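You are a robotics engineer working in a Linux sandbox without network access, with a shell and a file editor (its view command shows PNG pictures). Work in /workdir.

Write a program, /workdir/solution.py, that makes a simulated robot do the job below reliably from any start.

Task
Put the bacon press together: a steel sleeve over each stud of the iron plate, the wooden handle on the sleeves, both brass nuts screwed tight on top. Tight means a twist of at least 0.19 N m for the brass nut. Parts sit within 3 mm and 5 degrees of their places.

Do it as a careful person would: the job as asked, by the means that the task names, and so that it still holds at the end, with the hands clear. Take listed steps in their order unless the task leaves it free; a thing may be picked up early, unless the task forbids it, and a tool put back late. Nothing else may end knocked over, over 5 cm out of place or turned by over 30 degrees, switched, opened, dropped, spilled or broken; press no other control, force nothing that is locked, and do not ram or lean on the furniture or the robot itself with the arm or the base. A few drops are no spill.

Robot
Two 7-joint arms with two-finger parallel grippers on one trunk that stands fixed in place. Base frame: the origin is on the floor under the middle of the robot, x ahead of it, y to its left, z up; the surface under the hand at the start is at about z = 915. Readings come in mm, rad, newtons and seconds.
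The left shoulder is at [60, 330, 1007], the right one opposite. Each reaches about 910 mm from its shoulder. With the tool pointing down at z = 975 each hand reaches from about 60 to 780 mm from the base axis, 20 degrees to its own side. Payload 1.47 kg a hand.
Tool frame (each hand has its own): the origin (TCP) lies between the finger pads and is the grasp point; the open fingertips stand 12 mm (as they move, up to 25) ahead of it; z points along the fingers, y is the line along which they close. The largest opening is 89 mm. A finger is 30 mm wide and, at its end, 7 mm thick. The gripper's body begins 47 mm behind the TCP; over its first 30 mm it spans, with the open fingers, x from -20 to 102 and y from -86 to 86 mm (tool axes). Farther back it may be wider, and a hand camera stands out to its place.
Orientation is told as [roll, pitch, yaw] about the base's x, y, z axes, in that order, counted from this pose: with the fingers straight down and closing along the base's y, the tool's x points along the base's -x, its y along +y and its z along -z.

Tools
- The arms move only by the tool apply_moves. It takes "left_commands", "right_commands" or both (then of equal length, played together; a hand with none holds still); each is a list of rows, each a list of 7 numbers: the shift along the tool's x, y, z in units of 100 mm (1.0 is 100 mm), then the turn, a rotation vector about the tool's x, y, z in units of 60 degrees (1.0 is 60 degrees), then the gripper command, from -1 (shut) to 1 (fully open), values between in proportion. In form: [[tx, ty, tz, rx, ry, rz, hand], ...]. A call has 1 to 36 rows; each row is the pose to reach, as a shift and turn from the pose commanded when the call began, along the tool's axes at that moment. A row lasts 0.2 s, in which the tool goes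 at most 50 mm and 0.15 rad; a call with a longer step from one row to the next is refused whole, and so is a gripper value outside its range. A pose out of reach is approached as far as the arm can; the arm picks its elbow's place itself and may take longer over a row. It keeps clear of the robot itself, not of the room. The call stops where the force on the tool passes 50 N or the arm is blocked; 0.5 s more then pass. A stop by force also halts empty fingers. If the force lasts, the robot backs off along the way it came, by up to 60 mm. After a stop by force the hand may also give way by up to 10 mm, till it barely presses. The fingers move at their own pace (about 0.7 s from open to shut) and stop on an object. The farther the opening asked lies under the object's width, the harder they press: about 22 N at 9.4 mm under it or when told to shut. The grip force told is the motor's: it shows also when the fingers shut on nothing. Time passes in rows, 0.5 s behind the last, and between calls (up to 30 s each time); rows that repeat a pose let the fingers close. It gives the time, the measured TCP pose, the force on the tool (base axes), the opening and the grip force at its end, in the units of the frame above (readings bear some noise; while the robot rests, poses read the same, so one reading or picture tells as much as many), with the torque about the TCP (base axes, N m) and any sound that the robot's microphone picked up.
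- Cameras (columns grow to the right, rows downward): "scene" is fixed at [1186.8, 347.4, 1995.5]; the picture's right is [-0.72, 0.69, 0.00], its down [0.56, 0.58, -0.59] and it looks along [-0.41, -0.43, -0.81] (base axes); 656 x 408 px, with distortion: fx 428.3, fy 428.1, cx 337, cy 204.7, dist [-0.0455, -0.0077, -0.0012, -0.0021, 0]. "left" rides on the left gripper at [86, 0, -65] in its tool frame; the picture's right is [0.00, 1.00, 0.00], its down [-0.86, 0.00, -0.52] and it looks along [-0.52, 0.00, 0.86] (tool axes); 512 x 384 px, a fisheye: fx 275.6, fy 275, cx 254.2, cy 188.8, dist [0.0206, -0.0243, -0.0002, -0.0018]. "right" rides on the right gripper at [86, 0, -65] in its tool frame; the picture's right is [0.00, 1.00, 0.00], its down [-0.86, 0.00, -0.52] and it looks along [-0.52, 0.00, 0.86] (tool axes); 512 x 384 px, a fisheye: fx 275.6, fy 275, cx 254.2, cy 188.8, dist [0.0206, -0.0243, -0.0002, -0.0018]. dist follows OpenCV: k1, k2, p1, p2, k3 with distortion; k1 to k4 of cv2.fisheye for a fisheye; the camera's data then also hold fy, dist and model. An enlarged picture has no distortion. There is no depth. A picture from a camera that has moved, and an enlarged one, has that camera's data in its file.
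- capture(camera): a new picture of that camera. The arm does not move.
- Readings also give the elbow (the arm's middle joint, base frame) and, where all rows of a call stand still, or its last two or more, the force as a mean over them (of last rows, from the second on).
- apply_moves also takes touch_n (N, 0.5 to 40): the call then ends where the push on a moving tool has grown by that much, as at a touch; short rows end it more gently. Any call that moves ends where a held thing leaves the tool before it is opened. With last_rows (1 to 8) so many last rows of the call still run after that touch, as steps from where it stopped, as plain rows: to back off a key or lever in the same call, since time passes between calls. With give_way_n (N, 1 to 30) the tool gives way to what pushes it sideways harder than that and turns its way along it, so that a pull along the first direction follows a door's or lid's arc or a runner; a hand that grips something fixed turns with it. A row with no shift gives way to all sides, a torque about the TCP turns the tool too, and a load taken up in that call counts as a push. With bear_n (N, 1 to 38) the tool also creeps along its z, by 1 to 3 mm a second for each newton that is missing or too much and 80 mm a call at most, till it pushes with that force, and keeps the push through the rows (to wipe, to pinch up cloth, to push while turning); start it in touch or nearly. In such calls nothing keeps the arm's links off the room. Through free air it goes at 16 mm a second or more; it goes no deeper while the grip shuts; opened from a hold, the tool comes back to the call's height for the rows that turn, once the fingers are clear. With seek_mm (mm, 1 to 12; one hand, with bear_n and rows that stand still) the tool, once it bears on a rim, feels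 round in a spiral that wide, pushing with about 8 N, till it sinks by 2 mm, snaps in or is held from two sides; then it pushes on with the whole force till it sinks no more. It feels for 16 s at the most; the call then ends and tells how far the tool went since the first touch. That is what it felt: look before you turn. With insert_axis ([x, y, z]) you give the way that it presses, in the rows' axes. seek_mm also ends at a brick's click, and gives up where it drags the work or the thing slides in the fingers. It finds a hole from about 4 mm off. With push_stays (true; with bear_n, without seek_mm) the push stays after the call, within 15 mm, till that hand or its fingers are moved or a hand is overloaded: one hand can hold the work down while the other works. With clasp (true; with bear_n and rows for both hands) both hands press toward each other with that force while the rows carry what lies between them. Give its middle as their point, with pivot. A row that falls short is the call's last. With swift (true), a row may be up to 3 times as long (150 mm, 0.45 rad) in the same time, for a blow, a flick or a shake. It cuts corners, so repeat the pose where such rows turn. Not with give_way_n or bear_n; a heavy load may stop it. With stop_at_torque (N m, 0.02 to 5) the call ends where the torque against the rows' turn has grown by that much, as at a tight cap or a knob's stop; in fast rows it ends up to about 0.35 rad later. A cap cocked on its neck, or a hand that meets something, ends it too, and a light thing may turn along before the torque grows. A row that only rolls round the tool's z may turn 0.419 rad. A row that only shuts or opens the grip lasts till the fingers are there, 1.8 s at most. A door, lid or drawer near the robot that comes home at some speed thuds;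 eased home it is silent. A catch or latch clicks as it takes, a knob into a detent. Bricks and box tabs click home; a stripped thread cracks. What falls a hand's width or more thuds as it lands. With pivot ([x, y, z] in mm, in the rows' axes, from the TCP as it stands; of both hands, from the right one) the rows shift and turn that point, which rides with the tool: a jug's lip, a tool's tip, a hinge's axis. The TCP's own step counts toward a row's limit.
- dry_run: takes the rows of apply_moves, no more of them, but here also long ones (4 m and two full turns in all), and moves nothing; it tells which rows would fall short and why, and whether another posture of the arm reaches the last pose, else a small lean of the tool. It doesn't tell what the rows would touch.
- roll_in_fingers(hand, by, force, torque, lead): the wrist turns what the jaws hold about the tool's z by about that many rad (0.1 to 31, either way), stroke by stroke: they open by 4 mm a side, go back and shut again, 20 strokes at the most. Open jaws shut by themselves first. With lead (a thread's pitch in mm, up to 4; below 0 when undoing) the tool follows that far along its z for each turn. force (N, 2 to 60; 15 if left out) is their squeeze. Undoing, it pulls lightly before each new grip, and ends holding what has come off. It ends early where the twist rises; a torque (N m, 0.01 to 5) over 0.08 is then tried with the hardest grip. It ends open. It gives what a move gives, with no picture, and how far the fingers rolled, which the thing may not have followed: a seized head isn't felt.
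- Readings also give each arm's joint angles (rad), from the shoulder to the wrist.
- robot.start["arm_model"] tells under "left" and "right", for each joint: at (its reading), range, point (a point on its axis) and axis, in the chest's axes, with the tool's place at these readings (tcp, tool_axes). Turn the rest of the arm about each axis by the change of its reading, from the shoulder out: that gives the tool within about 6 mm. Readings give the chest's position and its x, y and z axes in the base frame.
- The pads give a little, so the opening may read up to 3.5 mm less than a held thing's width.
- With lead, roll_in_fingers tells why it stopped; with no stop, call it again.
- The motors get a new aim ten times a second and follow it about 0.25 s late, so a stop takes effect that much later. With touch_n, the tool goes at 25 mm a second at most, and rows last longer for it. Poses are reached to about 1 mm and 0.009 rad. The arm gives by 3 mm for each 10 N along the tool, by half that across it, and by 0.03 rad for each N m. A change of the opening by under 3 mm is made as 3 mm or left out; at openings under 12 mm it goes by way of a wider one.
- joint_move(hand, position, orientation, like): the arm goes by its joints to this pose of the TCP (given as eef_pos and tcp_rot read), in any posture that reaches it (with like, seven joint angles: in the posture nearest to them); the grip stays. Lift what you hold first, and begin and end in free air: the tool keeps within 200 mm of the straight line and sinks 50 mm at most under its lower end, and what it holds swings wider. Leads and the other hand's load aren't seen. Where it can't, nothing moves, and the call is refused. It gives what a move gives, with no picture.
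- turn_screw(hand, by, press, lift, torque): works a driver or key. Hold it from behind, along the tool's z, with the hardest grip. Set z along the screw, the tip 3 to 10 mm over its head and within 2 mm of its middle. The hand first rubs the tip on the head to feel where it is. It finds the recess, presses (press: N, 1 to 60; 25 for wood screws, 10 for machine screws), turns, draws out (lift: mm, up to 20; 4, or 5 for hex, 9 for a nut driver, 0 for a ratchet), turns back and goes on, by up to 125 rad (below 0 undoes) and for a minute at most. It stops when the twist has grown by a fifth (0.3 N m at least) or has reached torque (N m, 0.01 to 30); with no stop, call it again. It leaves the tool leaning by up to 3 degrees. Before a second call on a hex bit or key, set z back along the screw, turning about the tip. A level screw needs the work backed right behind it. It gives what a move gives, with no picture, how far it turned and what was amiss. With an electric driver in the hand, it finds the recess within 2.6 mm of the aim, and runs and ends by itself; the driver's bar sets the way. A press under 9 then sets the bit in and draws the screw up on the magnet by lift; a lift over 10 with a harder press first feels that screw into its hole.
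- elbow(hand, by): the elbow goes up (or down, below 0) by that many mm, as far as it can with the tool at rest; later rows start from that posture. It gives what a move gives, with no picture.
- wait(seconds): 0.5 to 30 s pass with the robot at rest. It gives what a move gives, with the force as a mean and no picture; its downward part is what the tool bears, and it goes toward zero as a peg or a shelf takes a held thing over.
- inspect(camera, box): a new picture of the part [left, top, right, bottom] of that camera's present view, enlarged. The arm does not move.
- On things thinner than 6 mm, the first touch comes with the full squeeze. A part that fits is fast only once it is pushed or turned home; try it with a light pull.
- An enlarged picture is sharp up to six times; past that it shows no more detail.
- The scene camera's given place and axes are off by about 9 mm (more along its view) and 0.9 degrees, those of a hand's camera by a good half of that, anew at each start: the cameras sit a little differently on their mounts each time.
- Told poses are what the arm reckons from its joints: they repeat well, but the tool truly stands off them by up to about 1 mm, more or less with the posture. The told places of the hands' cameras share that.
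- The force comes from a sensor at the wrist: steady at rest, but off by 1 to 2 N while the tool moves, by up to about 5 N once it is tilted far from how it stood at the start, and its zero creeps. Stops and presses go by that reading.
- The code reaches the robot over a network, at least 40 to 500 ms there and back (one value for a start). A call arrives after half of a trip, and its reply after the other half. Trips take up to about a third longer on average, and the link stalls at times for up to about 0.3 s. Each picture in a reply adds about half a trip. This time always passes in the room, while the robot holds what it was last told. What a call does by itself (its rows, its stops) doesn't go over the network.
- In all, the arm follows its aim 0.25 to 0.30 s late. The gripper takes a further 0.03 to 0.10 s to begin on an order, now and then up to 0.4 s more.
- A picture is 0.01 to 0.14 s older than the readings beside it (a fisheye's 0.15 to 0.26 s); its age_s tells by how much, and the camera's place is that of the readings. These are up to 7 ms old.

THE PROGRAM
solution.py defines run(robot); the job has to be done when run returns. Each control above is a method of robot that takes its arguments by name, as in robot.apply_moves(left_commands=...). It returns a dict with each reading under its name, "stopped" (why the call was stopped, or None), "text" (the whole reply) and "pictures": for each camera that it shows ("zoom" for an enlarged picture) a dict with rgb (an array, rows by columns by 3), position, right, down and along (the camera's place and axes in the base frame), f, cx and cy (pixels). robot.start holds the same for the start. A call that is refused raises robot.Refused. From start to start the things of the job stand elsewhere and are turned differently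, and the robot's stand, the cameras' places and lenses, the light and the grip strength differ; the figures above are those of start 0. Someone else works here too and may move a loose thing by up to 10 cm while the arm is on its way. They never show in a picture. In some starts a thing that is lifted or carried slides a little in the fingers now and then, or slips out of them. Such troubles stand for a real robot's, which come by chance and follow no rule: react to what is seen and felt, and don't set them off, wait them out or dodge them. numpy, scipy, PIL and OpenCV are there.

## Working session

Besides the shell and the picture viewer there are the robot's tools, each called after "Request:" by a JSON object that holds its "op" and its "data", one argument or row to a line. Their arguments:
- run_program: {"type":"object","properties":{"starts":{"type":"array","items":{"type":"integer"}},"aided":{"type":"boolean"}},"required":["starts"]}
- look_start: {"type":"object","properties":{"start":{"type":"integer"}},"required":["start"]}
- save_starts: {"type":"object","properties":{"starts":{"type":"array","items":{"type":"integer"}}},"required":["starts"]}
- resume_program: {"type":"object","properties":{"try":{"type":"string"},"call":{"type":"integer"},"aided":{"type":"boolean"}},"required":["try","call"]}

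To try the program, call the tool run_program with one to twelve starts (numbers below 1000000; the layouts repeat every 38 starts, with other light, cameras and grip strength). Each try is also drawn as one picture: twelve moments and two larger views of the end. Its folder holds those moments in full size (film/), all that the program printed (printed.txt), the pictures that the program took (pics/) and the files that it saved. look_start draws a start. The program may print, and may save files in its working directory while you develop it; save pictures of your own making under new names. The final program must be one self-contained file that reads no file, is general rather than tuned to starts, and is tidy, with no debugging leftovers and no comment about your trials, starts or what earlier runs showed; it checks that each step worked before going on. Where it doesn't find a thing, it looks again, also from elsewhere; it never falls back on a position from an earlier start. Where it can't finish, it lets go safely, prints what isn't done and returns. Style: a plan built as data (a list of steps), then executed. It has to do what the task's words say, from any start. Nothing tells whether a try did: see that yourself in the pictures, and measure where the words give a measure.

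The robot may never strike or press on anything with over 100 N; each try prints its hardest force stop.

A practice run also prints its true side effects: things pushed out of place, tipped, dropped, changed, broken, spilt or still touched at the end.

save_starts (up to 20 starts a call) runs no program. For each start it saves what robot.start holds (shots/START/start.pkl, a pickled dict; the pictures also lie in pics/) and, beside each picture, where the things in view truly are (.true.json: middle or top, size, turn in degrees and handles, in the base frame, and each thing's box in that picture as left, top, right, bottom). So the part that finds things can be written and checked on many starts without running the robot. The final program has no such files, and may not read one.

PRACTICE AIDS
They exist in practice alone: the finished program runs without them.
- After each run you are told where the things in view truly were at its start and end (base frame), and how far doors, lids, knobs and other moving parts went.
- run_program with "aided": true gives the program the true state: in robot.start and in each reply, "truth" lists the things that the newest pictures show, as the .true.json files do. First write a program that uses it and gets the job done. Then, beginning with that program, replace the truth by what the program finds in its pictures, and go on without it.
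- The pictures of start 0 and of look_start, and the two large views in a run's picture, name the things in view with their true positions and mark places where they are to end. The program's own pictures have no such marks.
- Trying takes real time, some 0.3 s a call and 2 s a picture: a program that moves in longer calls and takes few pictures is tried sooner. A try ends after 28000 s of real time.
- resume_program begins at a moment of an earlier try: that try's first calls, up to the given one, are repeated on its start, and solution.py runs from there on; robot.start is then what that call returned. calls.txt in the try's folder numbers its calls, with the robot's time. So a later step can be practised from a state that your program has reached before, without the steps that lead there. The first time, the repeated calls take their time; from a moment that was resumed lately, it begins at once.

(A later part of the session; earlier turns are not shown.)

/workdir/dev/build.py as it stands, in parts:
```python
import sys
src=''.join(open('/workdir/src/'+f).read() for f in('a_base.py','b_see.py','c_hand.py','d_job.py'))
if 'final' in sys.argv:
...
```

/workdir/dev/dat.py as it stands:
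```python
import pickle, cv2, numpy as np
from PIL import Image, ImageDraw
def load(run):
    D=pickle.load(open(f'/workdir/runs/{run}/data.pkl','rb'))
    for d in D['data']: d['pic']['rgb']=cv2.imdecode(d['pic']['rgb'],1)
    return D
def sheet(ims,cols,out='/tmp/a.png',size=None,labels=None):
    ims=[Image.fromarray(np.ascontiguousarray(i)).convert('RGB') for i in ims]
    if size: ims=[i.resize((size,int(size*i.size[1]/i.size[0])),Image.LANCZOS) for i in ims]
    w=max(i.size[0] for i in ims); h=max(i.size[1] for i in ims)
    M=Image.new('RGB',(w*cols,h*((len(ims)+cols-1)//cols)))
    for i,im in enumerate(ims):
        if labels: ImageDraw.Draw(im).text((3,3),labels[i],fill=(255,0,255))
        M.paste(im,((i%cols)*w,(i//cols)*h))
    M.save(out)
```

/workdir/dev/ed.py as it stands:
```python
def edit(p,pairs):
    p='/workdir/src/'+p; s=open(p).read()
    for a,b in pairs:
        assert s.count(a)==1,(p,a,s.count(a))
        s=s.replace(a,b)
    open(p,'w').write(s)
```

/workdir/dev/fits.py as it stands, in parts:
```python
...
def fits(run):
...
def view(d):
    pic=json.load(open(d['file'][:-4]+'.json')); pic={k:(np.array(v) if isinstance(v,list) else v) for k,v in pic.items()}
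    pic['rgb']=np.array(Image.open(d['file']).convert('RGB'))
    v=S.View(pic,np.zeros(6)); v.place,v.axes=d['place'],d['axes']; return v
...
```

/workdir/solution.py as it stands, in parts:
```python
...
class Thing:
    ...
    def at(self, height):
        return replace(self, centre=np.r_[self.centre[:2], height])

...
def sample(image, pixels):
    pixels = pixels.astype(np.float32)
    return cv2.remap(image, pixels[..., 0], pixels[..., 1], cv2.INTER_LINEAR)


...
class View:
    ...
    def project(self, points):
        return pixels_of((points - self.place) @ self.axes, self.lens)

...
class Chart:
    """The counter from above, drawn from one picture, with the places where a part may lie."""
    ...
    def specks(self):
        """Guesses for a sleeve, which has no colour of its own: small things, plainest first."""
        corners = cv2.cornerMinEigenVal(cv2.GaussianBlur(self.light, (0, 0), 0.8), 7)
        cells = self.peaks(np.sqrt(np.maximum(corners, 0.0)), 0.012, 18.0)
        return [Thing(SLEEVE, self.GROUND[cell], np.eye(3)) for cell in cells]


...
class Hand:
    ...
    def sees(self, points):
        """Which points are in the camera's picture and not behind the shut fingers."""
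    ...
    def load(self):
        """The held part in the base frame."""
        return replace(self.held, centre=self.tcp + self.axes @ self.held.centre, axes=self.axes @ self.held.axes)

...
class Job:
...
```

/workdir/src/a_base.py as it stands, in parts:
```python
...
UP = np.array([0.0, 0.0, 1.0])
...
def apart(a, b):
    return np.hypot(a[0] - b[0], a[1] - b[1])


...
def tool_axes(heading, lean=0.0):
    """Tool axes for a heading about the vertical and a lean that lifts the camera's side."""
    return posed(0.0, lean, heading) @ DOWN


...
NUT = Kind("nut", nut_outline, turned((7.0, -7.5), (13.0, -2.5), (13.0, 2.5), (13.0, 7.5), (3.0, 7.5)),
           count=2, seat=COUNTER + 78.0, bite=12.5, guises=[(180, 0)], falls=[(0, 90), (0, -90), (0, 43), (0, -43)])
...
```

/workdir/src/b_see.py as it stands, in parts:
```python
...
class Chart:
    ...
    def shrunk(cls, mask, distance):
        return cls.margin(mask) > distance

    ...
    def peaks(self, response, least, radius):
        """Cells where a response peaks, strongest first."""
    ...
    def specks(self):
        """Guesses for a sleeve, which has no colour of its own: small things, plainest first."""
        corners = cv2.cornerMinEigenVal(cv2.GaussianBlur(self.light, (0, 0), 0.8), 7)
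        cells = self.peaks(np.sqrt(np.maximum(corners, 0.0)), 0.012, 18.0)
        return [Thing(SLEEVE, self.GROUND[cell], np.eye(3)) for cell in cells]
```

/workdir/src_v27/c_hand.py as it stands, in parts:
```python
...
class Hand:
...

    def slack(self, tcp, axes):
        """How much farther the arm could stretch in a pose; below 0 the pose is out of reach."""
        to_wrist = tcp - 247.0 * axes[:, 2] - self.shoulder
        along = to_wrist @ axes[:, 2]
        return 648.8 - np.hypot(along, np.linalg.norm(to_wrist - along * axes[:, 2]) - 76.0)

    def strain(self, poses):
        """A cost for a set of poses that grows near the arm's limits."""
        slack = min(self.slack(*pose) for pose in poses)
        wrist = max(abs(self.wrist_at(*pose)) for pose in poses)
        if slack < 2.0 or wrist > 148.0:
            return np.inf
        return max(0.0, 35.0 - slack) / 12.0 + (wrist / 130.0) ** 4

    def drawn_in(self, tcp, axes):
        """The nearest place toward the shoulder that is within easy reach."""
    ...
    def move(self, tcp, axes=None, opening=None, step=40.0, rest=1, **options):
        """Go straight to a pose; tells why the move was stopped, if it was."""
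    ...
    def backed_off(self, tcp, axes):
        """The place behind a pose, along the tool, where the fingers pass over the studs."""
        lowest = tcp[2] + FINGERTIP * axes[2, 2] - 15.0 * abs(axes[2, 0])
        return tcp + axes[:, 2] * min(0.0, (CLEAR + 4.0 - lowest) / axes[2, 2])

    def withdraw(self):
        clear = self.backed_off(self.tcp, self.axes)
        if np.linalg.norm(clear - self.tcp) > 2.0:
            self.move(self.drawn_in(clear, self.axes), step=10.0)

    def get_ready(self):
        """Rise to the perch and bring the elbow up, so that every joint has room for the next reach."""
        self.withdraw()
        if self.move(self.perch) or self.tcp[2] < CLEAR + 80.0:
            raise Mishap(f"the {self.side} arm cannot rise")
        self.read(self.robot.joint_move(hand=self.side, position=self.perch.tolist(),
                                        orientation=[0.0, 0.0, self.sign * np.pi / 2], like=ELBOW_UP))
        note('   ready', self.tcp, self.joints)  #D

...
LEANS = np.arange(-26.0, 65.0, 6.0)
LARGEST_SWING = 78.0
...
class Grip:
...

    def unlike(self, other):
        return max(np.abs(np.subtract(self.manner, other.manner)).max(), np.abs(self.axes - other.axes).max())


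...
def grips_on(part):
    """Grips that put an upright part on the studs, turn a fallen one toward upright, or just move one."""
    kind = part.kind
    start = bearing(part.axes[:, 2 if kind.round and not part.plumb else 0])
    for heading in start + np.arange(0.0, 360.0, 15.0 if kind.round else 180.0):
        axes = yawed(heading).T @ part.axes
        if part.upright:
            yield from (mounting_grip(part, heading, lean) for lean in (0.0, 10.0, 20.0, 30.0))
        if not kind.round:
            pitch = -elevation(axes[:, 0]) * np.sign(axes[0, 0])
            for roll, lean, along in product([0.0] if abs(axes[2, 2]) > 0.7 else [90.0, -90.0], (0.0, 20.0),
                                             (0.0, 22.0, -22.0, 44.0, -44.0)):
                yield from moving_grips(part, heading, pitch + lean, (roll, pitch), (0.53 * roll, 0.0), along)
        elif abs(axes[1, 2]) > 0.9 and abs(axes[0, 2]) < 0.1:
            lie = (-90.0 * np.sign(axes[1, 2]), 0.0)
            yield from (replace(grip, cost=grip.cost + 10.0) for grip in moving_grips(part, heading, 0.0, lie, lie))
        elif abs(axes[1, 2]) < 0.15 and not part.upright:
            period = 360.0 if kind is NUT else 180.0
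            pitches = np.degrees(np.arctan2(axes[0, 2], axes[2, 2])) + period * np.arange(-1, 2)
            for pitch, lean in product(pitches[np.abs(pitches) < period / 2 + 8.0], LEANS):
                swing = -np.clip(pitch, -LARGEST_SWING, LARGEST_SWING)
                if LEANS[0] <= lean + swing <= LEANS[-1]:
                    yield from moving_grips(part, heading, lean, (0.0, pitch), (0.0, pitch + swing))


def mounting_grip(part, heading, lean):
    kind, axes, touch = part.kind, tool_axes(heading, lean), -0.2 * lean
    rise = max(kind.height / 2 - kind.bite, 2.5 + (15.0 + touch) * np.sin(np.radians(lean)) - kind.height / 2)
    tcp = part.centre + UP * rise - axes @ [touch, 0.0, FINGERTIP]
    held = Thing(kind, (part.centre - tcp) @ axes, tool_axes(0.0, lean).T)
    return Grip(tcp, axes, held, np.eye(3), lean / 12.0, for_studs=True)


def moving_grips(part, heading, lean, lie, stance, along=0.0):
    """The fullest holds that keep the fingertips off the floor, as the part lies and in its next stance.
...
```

```bash
cd /workdir; grep -v ' mv \|ready\|plate\| seat ' runs/029_start44/log.txt | sed -n '/first stud/,$p' | grep -v 'found nut\|found handle' | cut -c1-250 | awk '!/found sleeve/ || $0 ~ /\] [01]\.[0-9]+ (0\.[3-9]|1\.)/' | cut -c1-230 | head -90
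```

```text
 336 == put a sleeve over the first stud
 336 choose sleeve cost 0.3 left [507.69 171.61 933.  ] tool [  0   0 150] held [ 0.   0.  23.5] open 36 -> [614.75 128.18 944.  ] [  0   0 147] tool [  0   0 147]
 350  hover [507.79 171.29 933.54] [0 0 0] 2.05 1.52 ('TRUE', array([-1.21,  0.29,  0.54]), 0, -162.0)
 368  gripped [ 0.14 -0.41 -0.  ] 2.05 1.46 in hand [ 0.18 -0.22 22.86]
 368  camera raised 0.19
 377 HEARD heard: thud
 379 CHAOS now [('sleeve', [473.0, 244.0, 933.0], 0), ('sleeve', [518.0, 154.0, 923.0], 90)]
 379 PRINT put a sleeve over the first stud: chaos
 426   specks [(array([471., 243.]), 1.11, 0.63, True), (array([574., 306.]), 1.0, 0.07, False), (array([532., 147.]), 0.53, -0.08, False), (array([532., 147.]), 0.54, 0.01, False)]
 433   found sleeve [469.01 242.74 939.16] 1.85 1.16 [0 0 0] ('TRUE', array([-3.99, -1.26,  6.16]), 0, -47.0)
 481   specks [(array([518., 152.]), 1.12, 0.67, False), (array([352., 197.]), 0.81, -0.13, False)]
 491   found sleeve [518.16 154.95 923.4 ] 1.8 1.14 [-78  90   0] ('TRUE', array([0.16, 0.95, 0.4 ]), 90, 168.0)
 533 choose sleeve cost 0.5 left [472.33 243.84 933.  ] tool [   0    0 -165] held [ 0.   0.  23.5] open 36 -> [615.61 128.16 944.  ] [   0    0 -173] tool [   0    0 -173]
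 551  hover [472.13 243.68 933.32] [0 0 0] 2.04 1.44 ('TRUE', array([-0.87, -0.32,  0.32]), 0, -47.0)
 568  gripped [ 0.41 -0.1   0.  ] 1.72 0.9 in hand [ 0.06 -0.24 23.13]
 568  camera raised -0.33
 574 PRINT put a sleeve over the first stud: the sleeve slipped out of the left hand
 624   specks [(array([473., 243.]), 1.03, 0.54, True), (array([574., 306.]), 1.05, 0.07, False), (array([560.,  20.]), 0.62, -0.01, False), (array([531., 146.]), 0.53, 0.0, False), (array([475., 407.]), 0.52, -0.01, False), (arra
 631   found sleeve [471.19 243.11 938.08] 1.81 1.1 [0 0 0] ('TRUE', array([-3.81, -0.89,  5.08]), 0, -52.0)
 693   specks [(array([518., 151.]), 1.13, 0.7, False), (array([648.,  13.]), 0.51, 0.04, False), (array([306., -42.]), 0.68, 0.2, False), (array([353., 192.]), 0.82, -0.1, False), (array([354., 112.]), 0.52, -0.08, False)]
 703   found sleeve [518.12 155.51 922.86] 1.79 1.12 [-78  90   0] ('TRUE', array([ 0.12,  1.51, -0.14]), 90, 168.0)
 744 choose sleeve cost 0.5 left [473.95 244.02 933.  ] tool [   0    0 -165] held [ 0.   0.  23.5] open 36 -> [614.48 128.45 944.  ] [   0    0 -172] tool [   0    0 -172]
 762  hover [474.02 243.83 932.69] [0 0 0] 2.04 1.44 ('TRUE', array([-0.98, -0.17, -0.31]), 0, -52.0)
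 779  gripped [ 0.28 -0.33  0.  ] 1.7 0.9 in hand [-0.69 -0.25 23.39]
 779  camera raised 0.49
 794 CHAOS now [('sleeve', [552.0, 211.0, 923.0], 90), ('sleeve', [518.0, 154.0, 923.0], 90)]
 794 PRINT put a sleeve over the first stud: chaos
 840   specks [(array([575., 306.]), 0.99, 0.02, False), (array([560.,  22.]), 0.63, -0.02, False), (array([603., 403.]), 0.57, -0.18, False), (array([432., 405.]), 0.66, -0.18, False), (array([557.,  26.]), 0.89, -0.19, False)]
 904   specks [(array([518., 152.]), 1.08, 0.62, False), (array([306., -41.]), 0.7, 0.22, False), (array([353., 201.]), 0.79, -0.12, False)]
 914   found sleeve [518.7  155.98 922.29] 1.86 1.16 [-78  90   0] ('TRUE', array([ 0.7 ,  1.98, -0.71]), 90, 168.0)
 970   specks [(array([570., 152.]), 0.74, 0.09, False), (array([559.,  -6.]), 0.5, 0.07, False), (array([649., 146.]), 0.6, 0.15, False), (array([562., 405.]), 0.78, 0.03, False), (array([522., 406.]), 0.79, 0.02, False), (array(
1041   specks [(array([ 782., -346.]), 0.63, -0.04, False), (array([645., 142.]), 0.74, -0.02, False), (array([573.,   7.]), 0.63, -0.12, False), (array([636.,  -0.]), 0.77, -0.03, False), (array([579., 143.]), 0.86, 0.01, False),
1137   specks [(array([333., -47.]), 0.81, -0.14, False), (array([658., 171.]), 0.89, 0.13, False), (array([283., 142.]), 0.74, 0.09, False), (array([285., 149.]), 0.71, -0.02, False), (array([297., 223.]), 0.97, -0.04, False), (a
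1234   specks [(array([335.,  42.]), 0.88, 0.06, False), (array([ 295., -231.]), 1.08, -0.2, False), (array([ 215., -211.]), 0.78, -0.06, False), (array([ 314., -199.]), 0.66, -0.03, False), (array([ 248., -187.]), 0.61, 0.04, Fal
1328   specks [(array([687., 416.]), 0.76, 0.04, False), (array([486., 415.]), 0.66, -0.05, False), (array([566.,  28.]), 0.66, -0.01, False)]
1368   specks [(array([ 866., -382.]), 0.63, -0.09, False), (array([ 535., -405.]), 0.55, 0.1, False), (array([573.,  12.]), 0.72, -0.01, False)]
1377 choose sleeve cost 13.3 left [517.58 154.2  924.  ] tool [  0 -14  78] held [-1.   0.  22.5] open 36 -> [430.     0.   934.48] [  0 -12  60] tool [ 0 64 60]
1406  hover [517.39 154.08 923.58] [-78  90   0] 1.89 1.18 ('TRUE', array([-0.61,  0.08,  0.58]), 90, 168.0)
1450  set down [-0.07 -0.42  0.31]
1499   specks [(array([431.,   2.]), 1.34, 0.94, True), (array([574., 306.]), 1.05, 0.07, False), (array([563.,  21.]), 0.64, -0.09, False), (array([559.,  23.]), 0.53, -0.11, False), (array([392., 405.]), 0.68, -0.11, False), (ar
1575   specks [(array([306., -42.]), 0.67, 0.18, False), (array([353., 194.]), 0.81, -0.13, False)]
1633   specks [(array([572., 163.]), 0.5, -0.09, True), (array([644., 146.]), 0.8, 0.32, False), (array([562., 405.]), 0.8, 0.02, False), (array([604., 405.]), 0.66, -0.05, False), (array([522., 406.]), 0.8, -0.0, False), (array([
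1692   specks [(array([ 782., -347.]), 0.61, -0.1, False), (array([573.,   6.]), 0.74, -0.11, False), (array([639.,  -0.]), 0.72, -0.04, False), (array([579., 142.]), 0.74, -0.02, False), (array([644.,  66.]), 0.5, 0.01, False)]
1755   specks [(array([333., -68.]), 0.92, -0.13, False), (array([645., 144.]), 0.88, 0.22, False), (array([283., 142.]), 0.76, 0.09, False), (array([298., 223.]), 0.93, -0.08, False), (array([285., 145.]), 0.7, 0.02, False), (arr
1838   specks [(array([324.,  33.]), 0.55, -0.01, False), (array([ 295., -230.]), 1.01, -0.11, False), (array([ 313., -204.]), 0.61, -0.05, False), (array([ 248., -171.]), 0.57, 0.01, False), (array([ 314., -156.]), 0.84, -0.18, F
1920   specks [(array([641., 163.]), 0.62, -0.06, False), (array([693., 417.]), 0.55, 0.07, False), (array([574., 406.]), 0.62, -0.12, False), (array([495., 408.]), 0.74, 0.1, False), (array([495., 408.]), 0.75, 0.1, False), (arra
1956   specks [(array([ 769., -349.]), 0.51, -0.13, True), (array([ 795., -359.]), 0.5, -0.06, False), (array([ 869., -384.]), 0.67, -0.08, False), (array([ 535., -405.]), 0.54, 0.07, False), (array([ 530., -228.]), 0.63, 0.26, Fa
1975 choose sleeve cost 0.6 left [432.16   2.44 933.  ] tool [  0   0 165] held [ 0.   0.  23.5] open 36 -> [614.91 127.57 944.  ] [   0    0 -173] tool [   0    0 -173]
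2006  hover [431.58   2.01 932.83] [0 0 0] 1.8 1.24 ('TRUE', array([-1.42,  0.01, -0.17]), 0, 172.0)
2022  gripped [-0.12 -0.18 -0.  ] 1.87 1.26 in hand [ 0.26 -0.21 23.05]
2022  camera raised 0.06
2036  stud [0.03 1.16 0.  ] 1.9 1.41
2036  spacing 0.0
2039  hold [-0.    0.03  0.  ] 2.13 1.87
2046  over [ 0.43 -0.07  3.65]
2071  confirm [ 0.36 -0.36  0.  ] 1.31 0.63 ('TRUE', array([-1.78, -0.33,  0.  ]), 0, -165.0)
2071 == put a sleeve over the second stud
2071 PRINT put a sleeve over the second stud: no sleeve is in sight and within reach
2118   specks [(array([574., 306.]), 0.99, 0.01, False), (array([566.,  16.]), 0.64, -0.04, False), (array([561.,  64.]), 0.71, -0.14, False), (array([475., 407.]), 0.51, -0.01, False), (array([391., 405.]), 0.71, -0.07, False), (
2192   specks [(array([641.,  14.]), 0.55, 0.04, False), (array([354., 197.]), 0.8, -0.15, False), (array([353., 193.]), 0.8, -0.15, False)]
2255   specks [(array([562., 405.]), 0.81, 0.07, False), (array([521., 407.]), 0.8, 0.0, False), (array([794., 383.]), 0.61, -0.11, False)]
2297   specks [(array([ 781., -346.]), 0.6, -0.15, False), (array([574.,   6.]), 0.66, -0.06, False), (array([651.,  12.]), 0.51, 0.01, False), (array([581., 142.]), 0.5, 0.13, False)]
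2340   specks [(array([333., -69.]), 0.97, -0.06, False), (array([658., 170.]), 0.9, 0.11, False), (array([282., 142.]), 0.73, 0.1, False), (array([300., 219.]), 0.99, -0.01, False), (array([283., 143.]), 0.68, 0.01, False), (arra
2413   specks [(array([330.,  42.]), 0.71, -0.03, False), (array([331., 102.]), 0.64, -0.13, False), (array([ 295., -230.]), 1.1, -0.15, False), (array([ 306., -227.]), 0.58, -0.04, False), (array([ 245., -236.]), 0.56, -0.08, Fal
2455 choose sleeve cost 12.8 left [337.17 102.89 924.  ] tool [  0 -14  90] held [-1.   0.  22.5] open 36 -> [430.     0.   934.48] [  0 -12  90] tool [ 0 64 90]
2485  hover [329.63 104.09 928.68] [ 0 67 90] 0.75 -0.04 ('TRUE', array([-222.37, -106.91,    5.68]), 90, 4.0)
2485 PRINT put a sleeve over the second stud: the sleeve is no longer where it was
2523   specks [(array([642.,  14.]), 0.54, -0.01, False)]
2566   specks [(array([571., 152.]), 0.73, 0.07, False), (array([563., 404.]), 0.82, -0.03, False), (array([604., 404.]), 0.72, -0.14, False), (array([726., 403.]), 0.6, -0.15, False), (array([523., 407.]), 0.83, 0.03, False), (ar
2607   specks [(array([ 782., -346.]), 0.66, -0.04, False), (array([577.,   9.]), 0.62, -0.05, False), (array([643.,   4.]), 0.72, -0.02, False), (array([579., 142.]), 0.76, 0.09, False), (array([ 552., -106.]), 0.52, 0.2, True), 
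2680   specks [(array([659., 172.]), 0.9, 0.14, False), (array([281., 143.]), 0.67, -0.01, False), (array([284., 147.]), 0.7, 0.04, False), (array([299., 222.]), 1.05, -0.07, False), (array([638.,   2.]), 0.62, 0.03, False), (arra
2764   specks [(array([330.,  42.]), 0.68, -0.09, False), (array([335.,  66.]), 1.06, 0.06, False), (array([ 297., -227.]), 1.13, -0.16, False), (array([ 313., -196.]), 0.67, 0.01, False), (array([ 215., -208.]), 0.76, -0.06, Fals
2777 choose sleeve cost 12.4 right [329.96  75.13 931.87] tool [ 0 -2  0] held [-7.  0. 19.] open 36 -> [430.   0. 933.] [  0   0 -60] tool [  0  58 -60]
2800  hover [333.02  82.12 915.55] [  0  67 102] 0.61 -0.06 ('TRUE', array([-218.98, -128.88,   -7.45]), 90, 4.0)
2800 PRINT put a sleeve over the second stud: the sleeve is no longer where it was
2846   specks [(array([645., 149.]), 0.76, -0.01, False), (array([562., 405.]), 0.79, 0.03, False), (array([603., 405.]), 0.61, -0.09, False), (array([522., 406.]), 0.84, 0.06, False), (array([563.,  26.]), 0.83, -0.16, False)]
2897   specks [(array([ 782., -346.]), 0.67, -0.07, False), (array([642., 139.]), 0.84, 0.3, False), (array([573.,   6.]), 0.58, -0.17, False), (array([638.,  -1.]), 0.73, -0.01, False), (array([579., 141.]), 0.8, -0.05, False), (
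2981   specks [(array([658., 170.]), 0.92, 0.1, False), (array([281., 142.]), 0.68, 0.0, False), (array([300., 219.]), 1.07, -0.04, False), (array([287., 141.]), 0.69, -0.03, False), (array([580., 143.]), 0.91, -0.02, False), (arr
3068   specks [(array([330.,  42.]), 0.76, -0.02, False), (array([ 176., -170.]), 0.55, -0.12, False), (array([ 306., -227.]), 0.6, -0.03, False), (array([566.,  23.]), 0.77, -0.07, False), (array([ 307., -227.]), 0.6, -0.03, Fals
3151   specks [(array([645., 158.]), 0.53, 0.06, False), (array([692., 420.]), 0.73, 0.08, False), (array([495., 408.]), 0.79, 0.1, False), (array([495., 408.]), 0.79, 0.1, False), (array([565.,  30.]), 0.59, -0.04, False), (array
3186   specks [(array([ 779., -346.]), 0.77, -0.08, False), (array([650.,   2.]), 0.55, 0.11, False), (array([613.,  10.]), 0.63, -0.04, False), (array([ 528., -229.]), 0.58, 0.17, False), (array([ 528., -229.]), 0.59, 0.17, False
3253   specks [(array([566.,  18.]), 0.66, -0.08, False), (array([431., 404.]), 0.66, -0.16, False), (array([352., 381.]), 0.95, -0.1, False), (array([474., 405.]), 0.66, -0.05, False)]
3302   specks [(array([589.,  68.]), 0.51, -0.04, False), (array([ 316., -123.]), 0.72, -0.19, False), (array([352., 191.]), 0.82, -0.14, False)]
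3312 PRINT put a sleeve over the second stud: no sleeve is in sight and within reach
3350   specks [(array([562., 406.]), 0.79, 0.06, False), (array([681., 404.]), 0.66, -0.13, False), (array([522., 406.]), 0.85, 0.0, False), (array([594., 181.]), 0.58, -0.14, False)]
3395   specks [(array([573.,   6.]), 0.67, -0.04, False), (array([639.,   0.]), 0.74, 0.01, False), (array([577., 142.]), 0.77, -0.0, False)]
3454   specks [(array([658., 171.]), 0.92, 0.14, False), (array([283., 145.]), 0.7, 0.03, False), (array([300., 217.]), 1.02, -0.03, False), (array([286., 145.]), 0.72, 0.06, False), (array([637.,   1.]), 0.71, -0.06, False), (arr
3538   specks [(array([336.,  41.]), 0.65, -0.02, False), (array([334.,  67.]), 0.55, 0.02, False), (array([ 201., -155.]), 0.51, -0.02, False), (array([ 296., -229.]), 1.11, -0.13, False), (array([ 231., -192.]), 0.84, 0.06, Fals
3619   specks [(array([694., 416.]), 0.56, 0.1, False), (array([574., 407.]), 0.64, -0.06, False), (array([495., 408.]), 0.73, 0.07, False), (array([566.,  28.]), 0.61, -0.04, False), (array([533., 407.]), 0.81, 0.01, False), (arr
3662   specks [(array([ 780., -346.]), 0.82, 0.02, False), (array([613.,  10.]), 0.68, 0.02, False)]
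```

```bash
cd /workdir; cat > dev/s2.py <<'EOF'
import sys,time,os; sys.path.insert(0,'/workdir/dev')
from fits import *
from solution import *
print=S._print
class R: pass
R.start=pickle.load(open('/workdir/shots/5/start.pkl','rb'))
job=Job(R); hand=job.hands['left']
def chart_of(d):
    v=view(d); hand.axes=v.axes@hand.mount_axes.T; hand.tcp=v.place-hand.axes@hand.mount
    return v,Chart(v,hand.sees(Chart.GROUND))
def captures(run):
    seen=set()
    for d in fits(run):
        if d['kind']=='plate' and d['n'] not in seen: seen.add(d['n']); yield d
if __name__=='__main__':
    run=sys.argv[1]; at=np.array([float(x) for x in sys.argv[2].split(',')]); ims=[]
    for d in list(captures(run))[int(sys.argv[3]):][:4]:
        v,chart=chart_of(d)
        im=sample(v.rgb,v.project(Chart.GROUND)).copy()
        for s in chart.specks(): cv2.circle(im,(int((s.centre[1]+600)/2),int((s.centre[0]-160)/2)),1,(255,0,0),-1)
        i,j=int((at[0]-160)/2),int((at[1]+600)/2)
        ims.append(cv2.resize(np.ascontiguousarray(im[i-60:i+60,j-60:j+60][::-1,::-1]),(480,480),interpolation=cv2.INTER_CUBIC))
    sheet(ims,2)
EOF
cd /tmp; python /workdir/dev/s2.py 029_start44 552,211 6
```

```text
(no output)
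```

View /tmp/a.png

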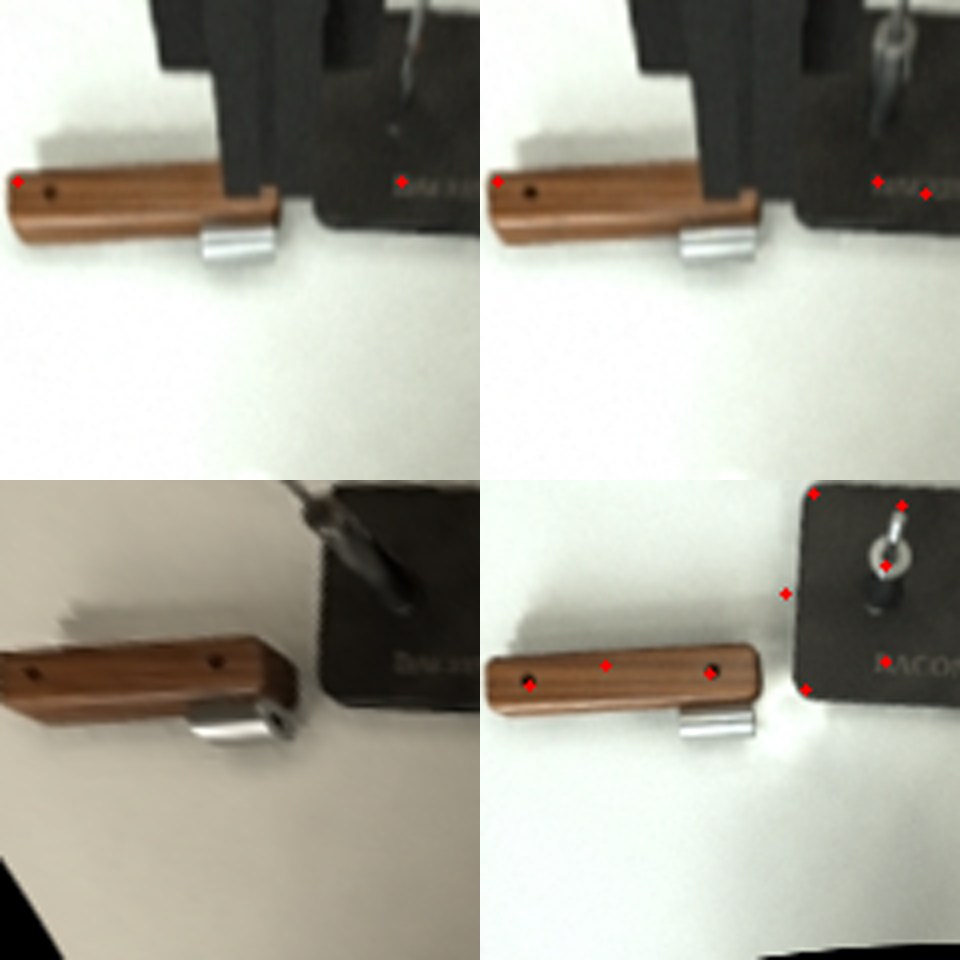

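```bash
cd /workdir; cat > /tmp/e.py <<'EOF'
import sys; sys.path.insert(0,'/workdir/dev')
from ed import edit
edit('c_hand.py',[
('''    def slack(self, tcp, axes):
        """How much farther the arm could stretch in a pose; below 0 the pose is out of reach."""
        to_wrist = tcp - 247.0 * axes[:, 2] - self.shoulder
''','''    def to_wrist(self, tcp, axes):
        return tcp - 247.0 * axes[:, 2] - self.shoulder

    def slack(self, tcp, axes):
        """How much farther the arm could stretch in a pose; below 0 the pose is out of reach."""
        to_wrist = self.to_wrist(tcp, axes)
'''),
('''        if slack < 2.0 or wrist > 148.0:
''','''        if slack < 2.0 or wrist > 148.0 or min(np.linalg.norm(self.to_wrist(*pose)) for pose in poses) < 260.0:
'''),
('''        clear = self.backed_off(self.tcp, self.axes)
        if np.linalg.norm(clear - self.tcp) > 2.0:
            self.move(self.drawn_in(clear, self.axes), step=10.0)
''','''        """Go straight up until the fingers pass over the studs."""
        rise = self.backed_off(self.tcp, self.axes)[2] - self.tcp[2]
        if rise > 2.0:
            self.move(self.drawn_in(self.tcp + UP * rise, self.axes), step=10.0)
'''),
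('''        if self.move(self.perch) or''','''        if self.move(self.perch, tool_axes(self.heading)) or'''),
('''    def unlike(self, other):
''','''    def variants(self):
        """This grip, and the same with either edge of the pads, for a part that lies against something."""
        yield self
        for aside in np.outer([9.0, -9.0], [1.0, 0.0, 0.0]):
            yield replace(self, tcp=self.tcp + self.axes @ aside, cost=self.cost + 3.5,
                          held=replace(self.held, centre=self.held.centre - aside))

    def unlike(self, other):
'''),
('''            yield from (mounting_grip(part, heading, lean) for lean in (0.0, 10.0, 20.0, 30.0))
''','''            yield from mounting_grip(part, heading, 0.0).variants()
            yield from (mounting_grip(part, heading, lean) for lean in (10.0, 20.0, 30.0))
'''),
('''        elif abs(axes[1, 2]) > 0.9 and abs(axes[0, 2]) < 0.1:
            lie = (-90.0 * np.sign(axes[1, 2]), 0.0)
            yield from (replace(grip, cost=grip.cost + 10.0) for grip in moving_grips(part, heading, 0.0, lie, lie))
        elif abs(axes[1, 2]) < 0.15 and not part.upright:
            period = 360.0 if kind is NUT else 180.0
            pitches = np.degrees(np.arctan2(axes[0, 2], axes[2, 2])) + period * np.arange(-1, 2)
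            for pitch, lean in product(pitches[np.abs(pitches) < period / 2 + 8.0], LEANS):
                swing = -np.clip(pitch, -LARGEST_SWING, LARGEST_SWING)
                if LEANS[0] <= lean + swing <= LEANS[-1]:
                    yield from moving_grips(part, heading, lean, (0.0, pitch), (0.0, pitch + swing))
''','''        elif not part.upright:
            yield from righting_grips(part, heading, axes[:, 2])


def righting_grips(part, heading, hole):
    """Grips on a fallen round part, whose hole points a given way in the heading's axes."""
    if abs(hole[1]) < 0.15:
        period = 360.0 if part.kind is NUT else 180.0
        pitches = np.degrees(np.arctan2(hole[0], hole[2])) + period * np.arange(-1, 2)
        for pitch, lean in product(pitches[np.abs(pitches) < period / 2 + 8.0], LEANS):
            swing = -np.clip(pitch, -LARGEST_SWING, LARGEST_SWING)
            if LEANS[0] <= lean + swing <= LEANS[-1]:
                yield from moving_grips(part, heading, lean, (0.0, pitch), (0.0, pitch + swing))
    if part.plumb or (abs(hole[1]) > 0.9 and abs(hole[0]) < 0.1):
        lie = (180.0 if part.plumb else -90.0 * np.sign(hole[1]), 0.0)
        for grip in moving_grips(part, heading, 0.0, lie, lie):
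            yield from replace(grip, cost=grip.cost + 10.0).variants()
'''),
])
edit('b_see.py',[
('''        """Guesses for a sleeve, which has no colour of its own: small things, plainest first."""
        corners = cv2.cornerMinEigenVal(cv2.GaussianBlur(self.light, (0, 0), 0.8), 7)
        cells = self.peaks(np.sqrt(np.maximum(corners, 0.0)), 0.012, 18.0)
''','''        """Guesses for a sleeve, which has no colour of its own: small things, also right beside large ones."""
        corners = np.sqrt(np.abs(cv2.cornerMinEigenVal(cv2.GaussianBlur(self.light, (0, 0), 0.8), 7)))
        large = self.shrunk(np.any(list(self.masks.values()), axis=0), 9.0)
        cells = self.peaks(corners, 0.012, 18.0)
        cells += [cell for cell in self.peaks(corners * self.shrunk(~large, 22.0), 0.006, 18.0)
                  if all(apart(cell, other) * self.PITCH > 12.0 for other in cells)]
'''),
])
EOF
python /tmp/e.py; python dev/build.py; cd /tmp;  python /workdir/dev/s2.py 029_start44 552,211 6
```

```text
(no output)
```

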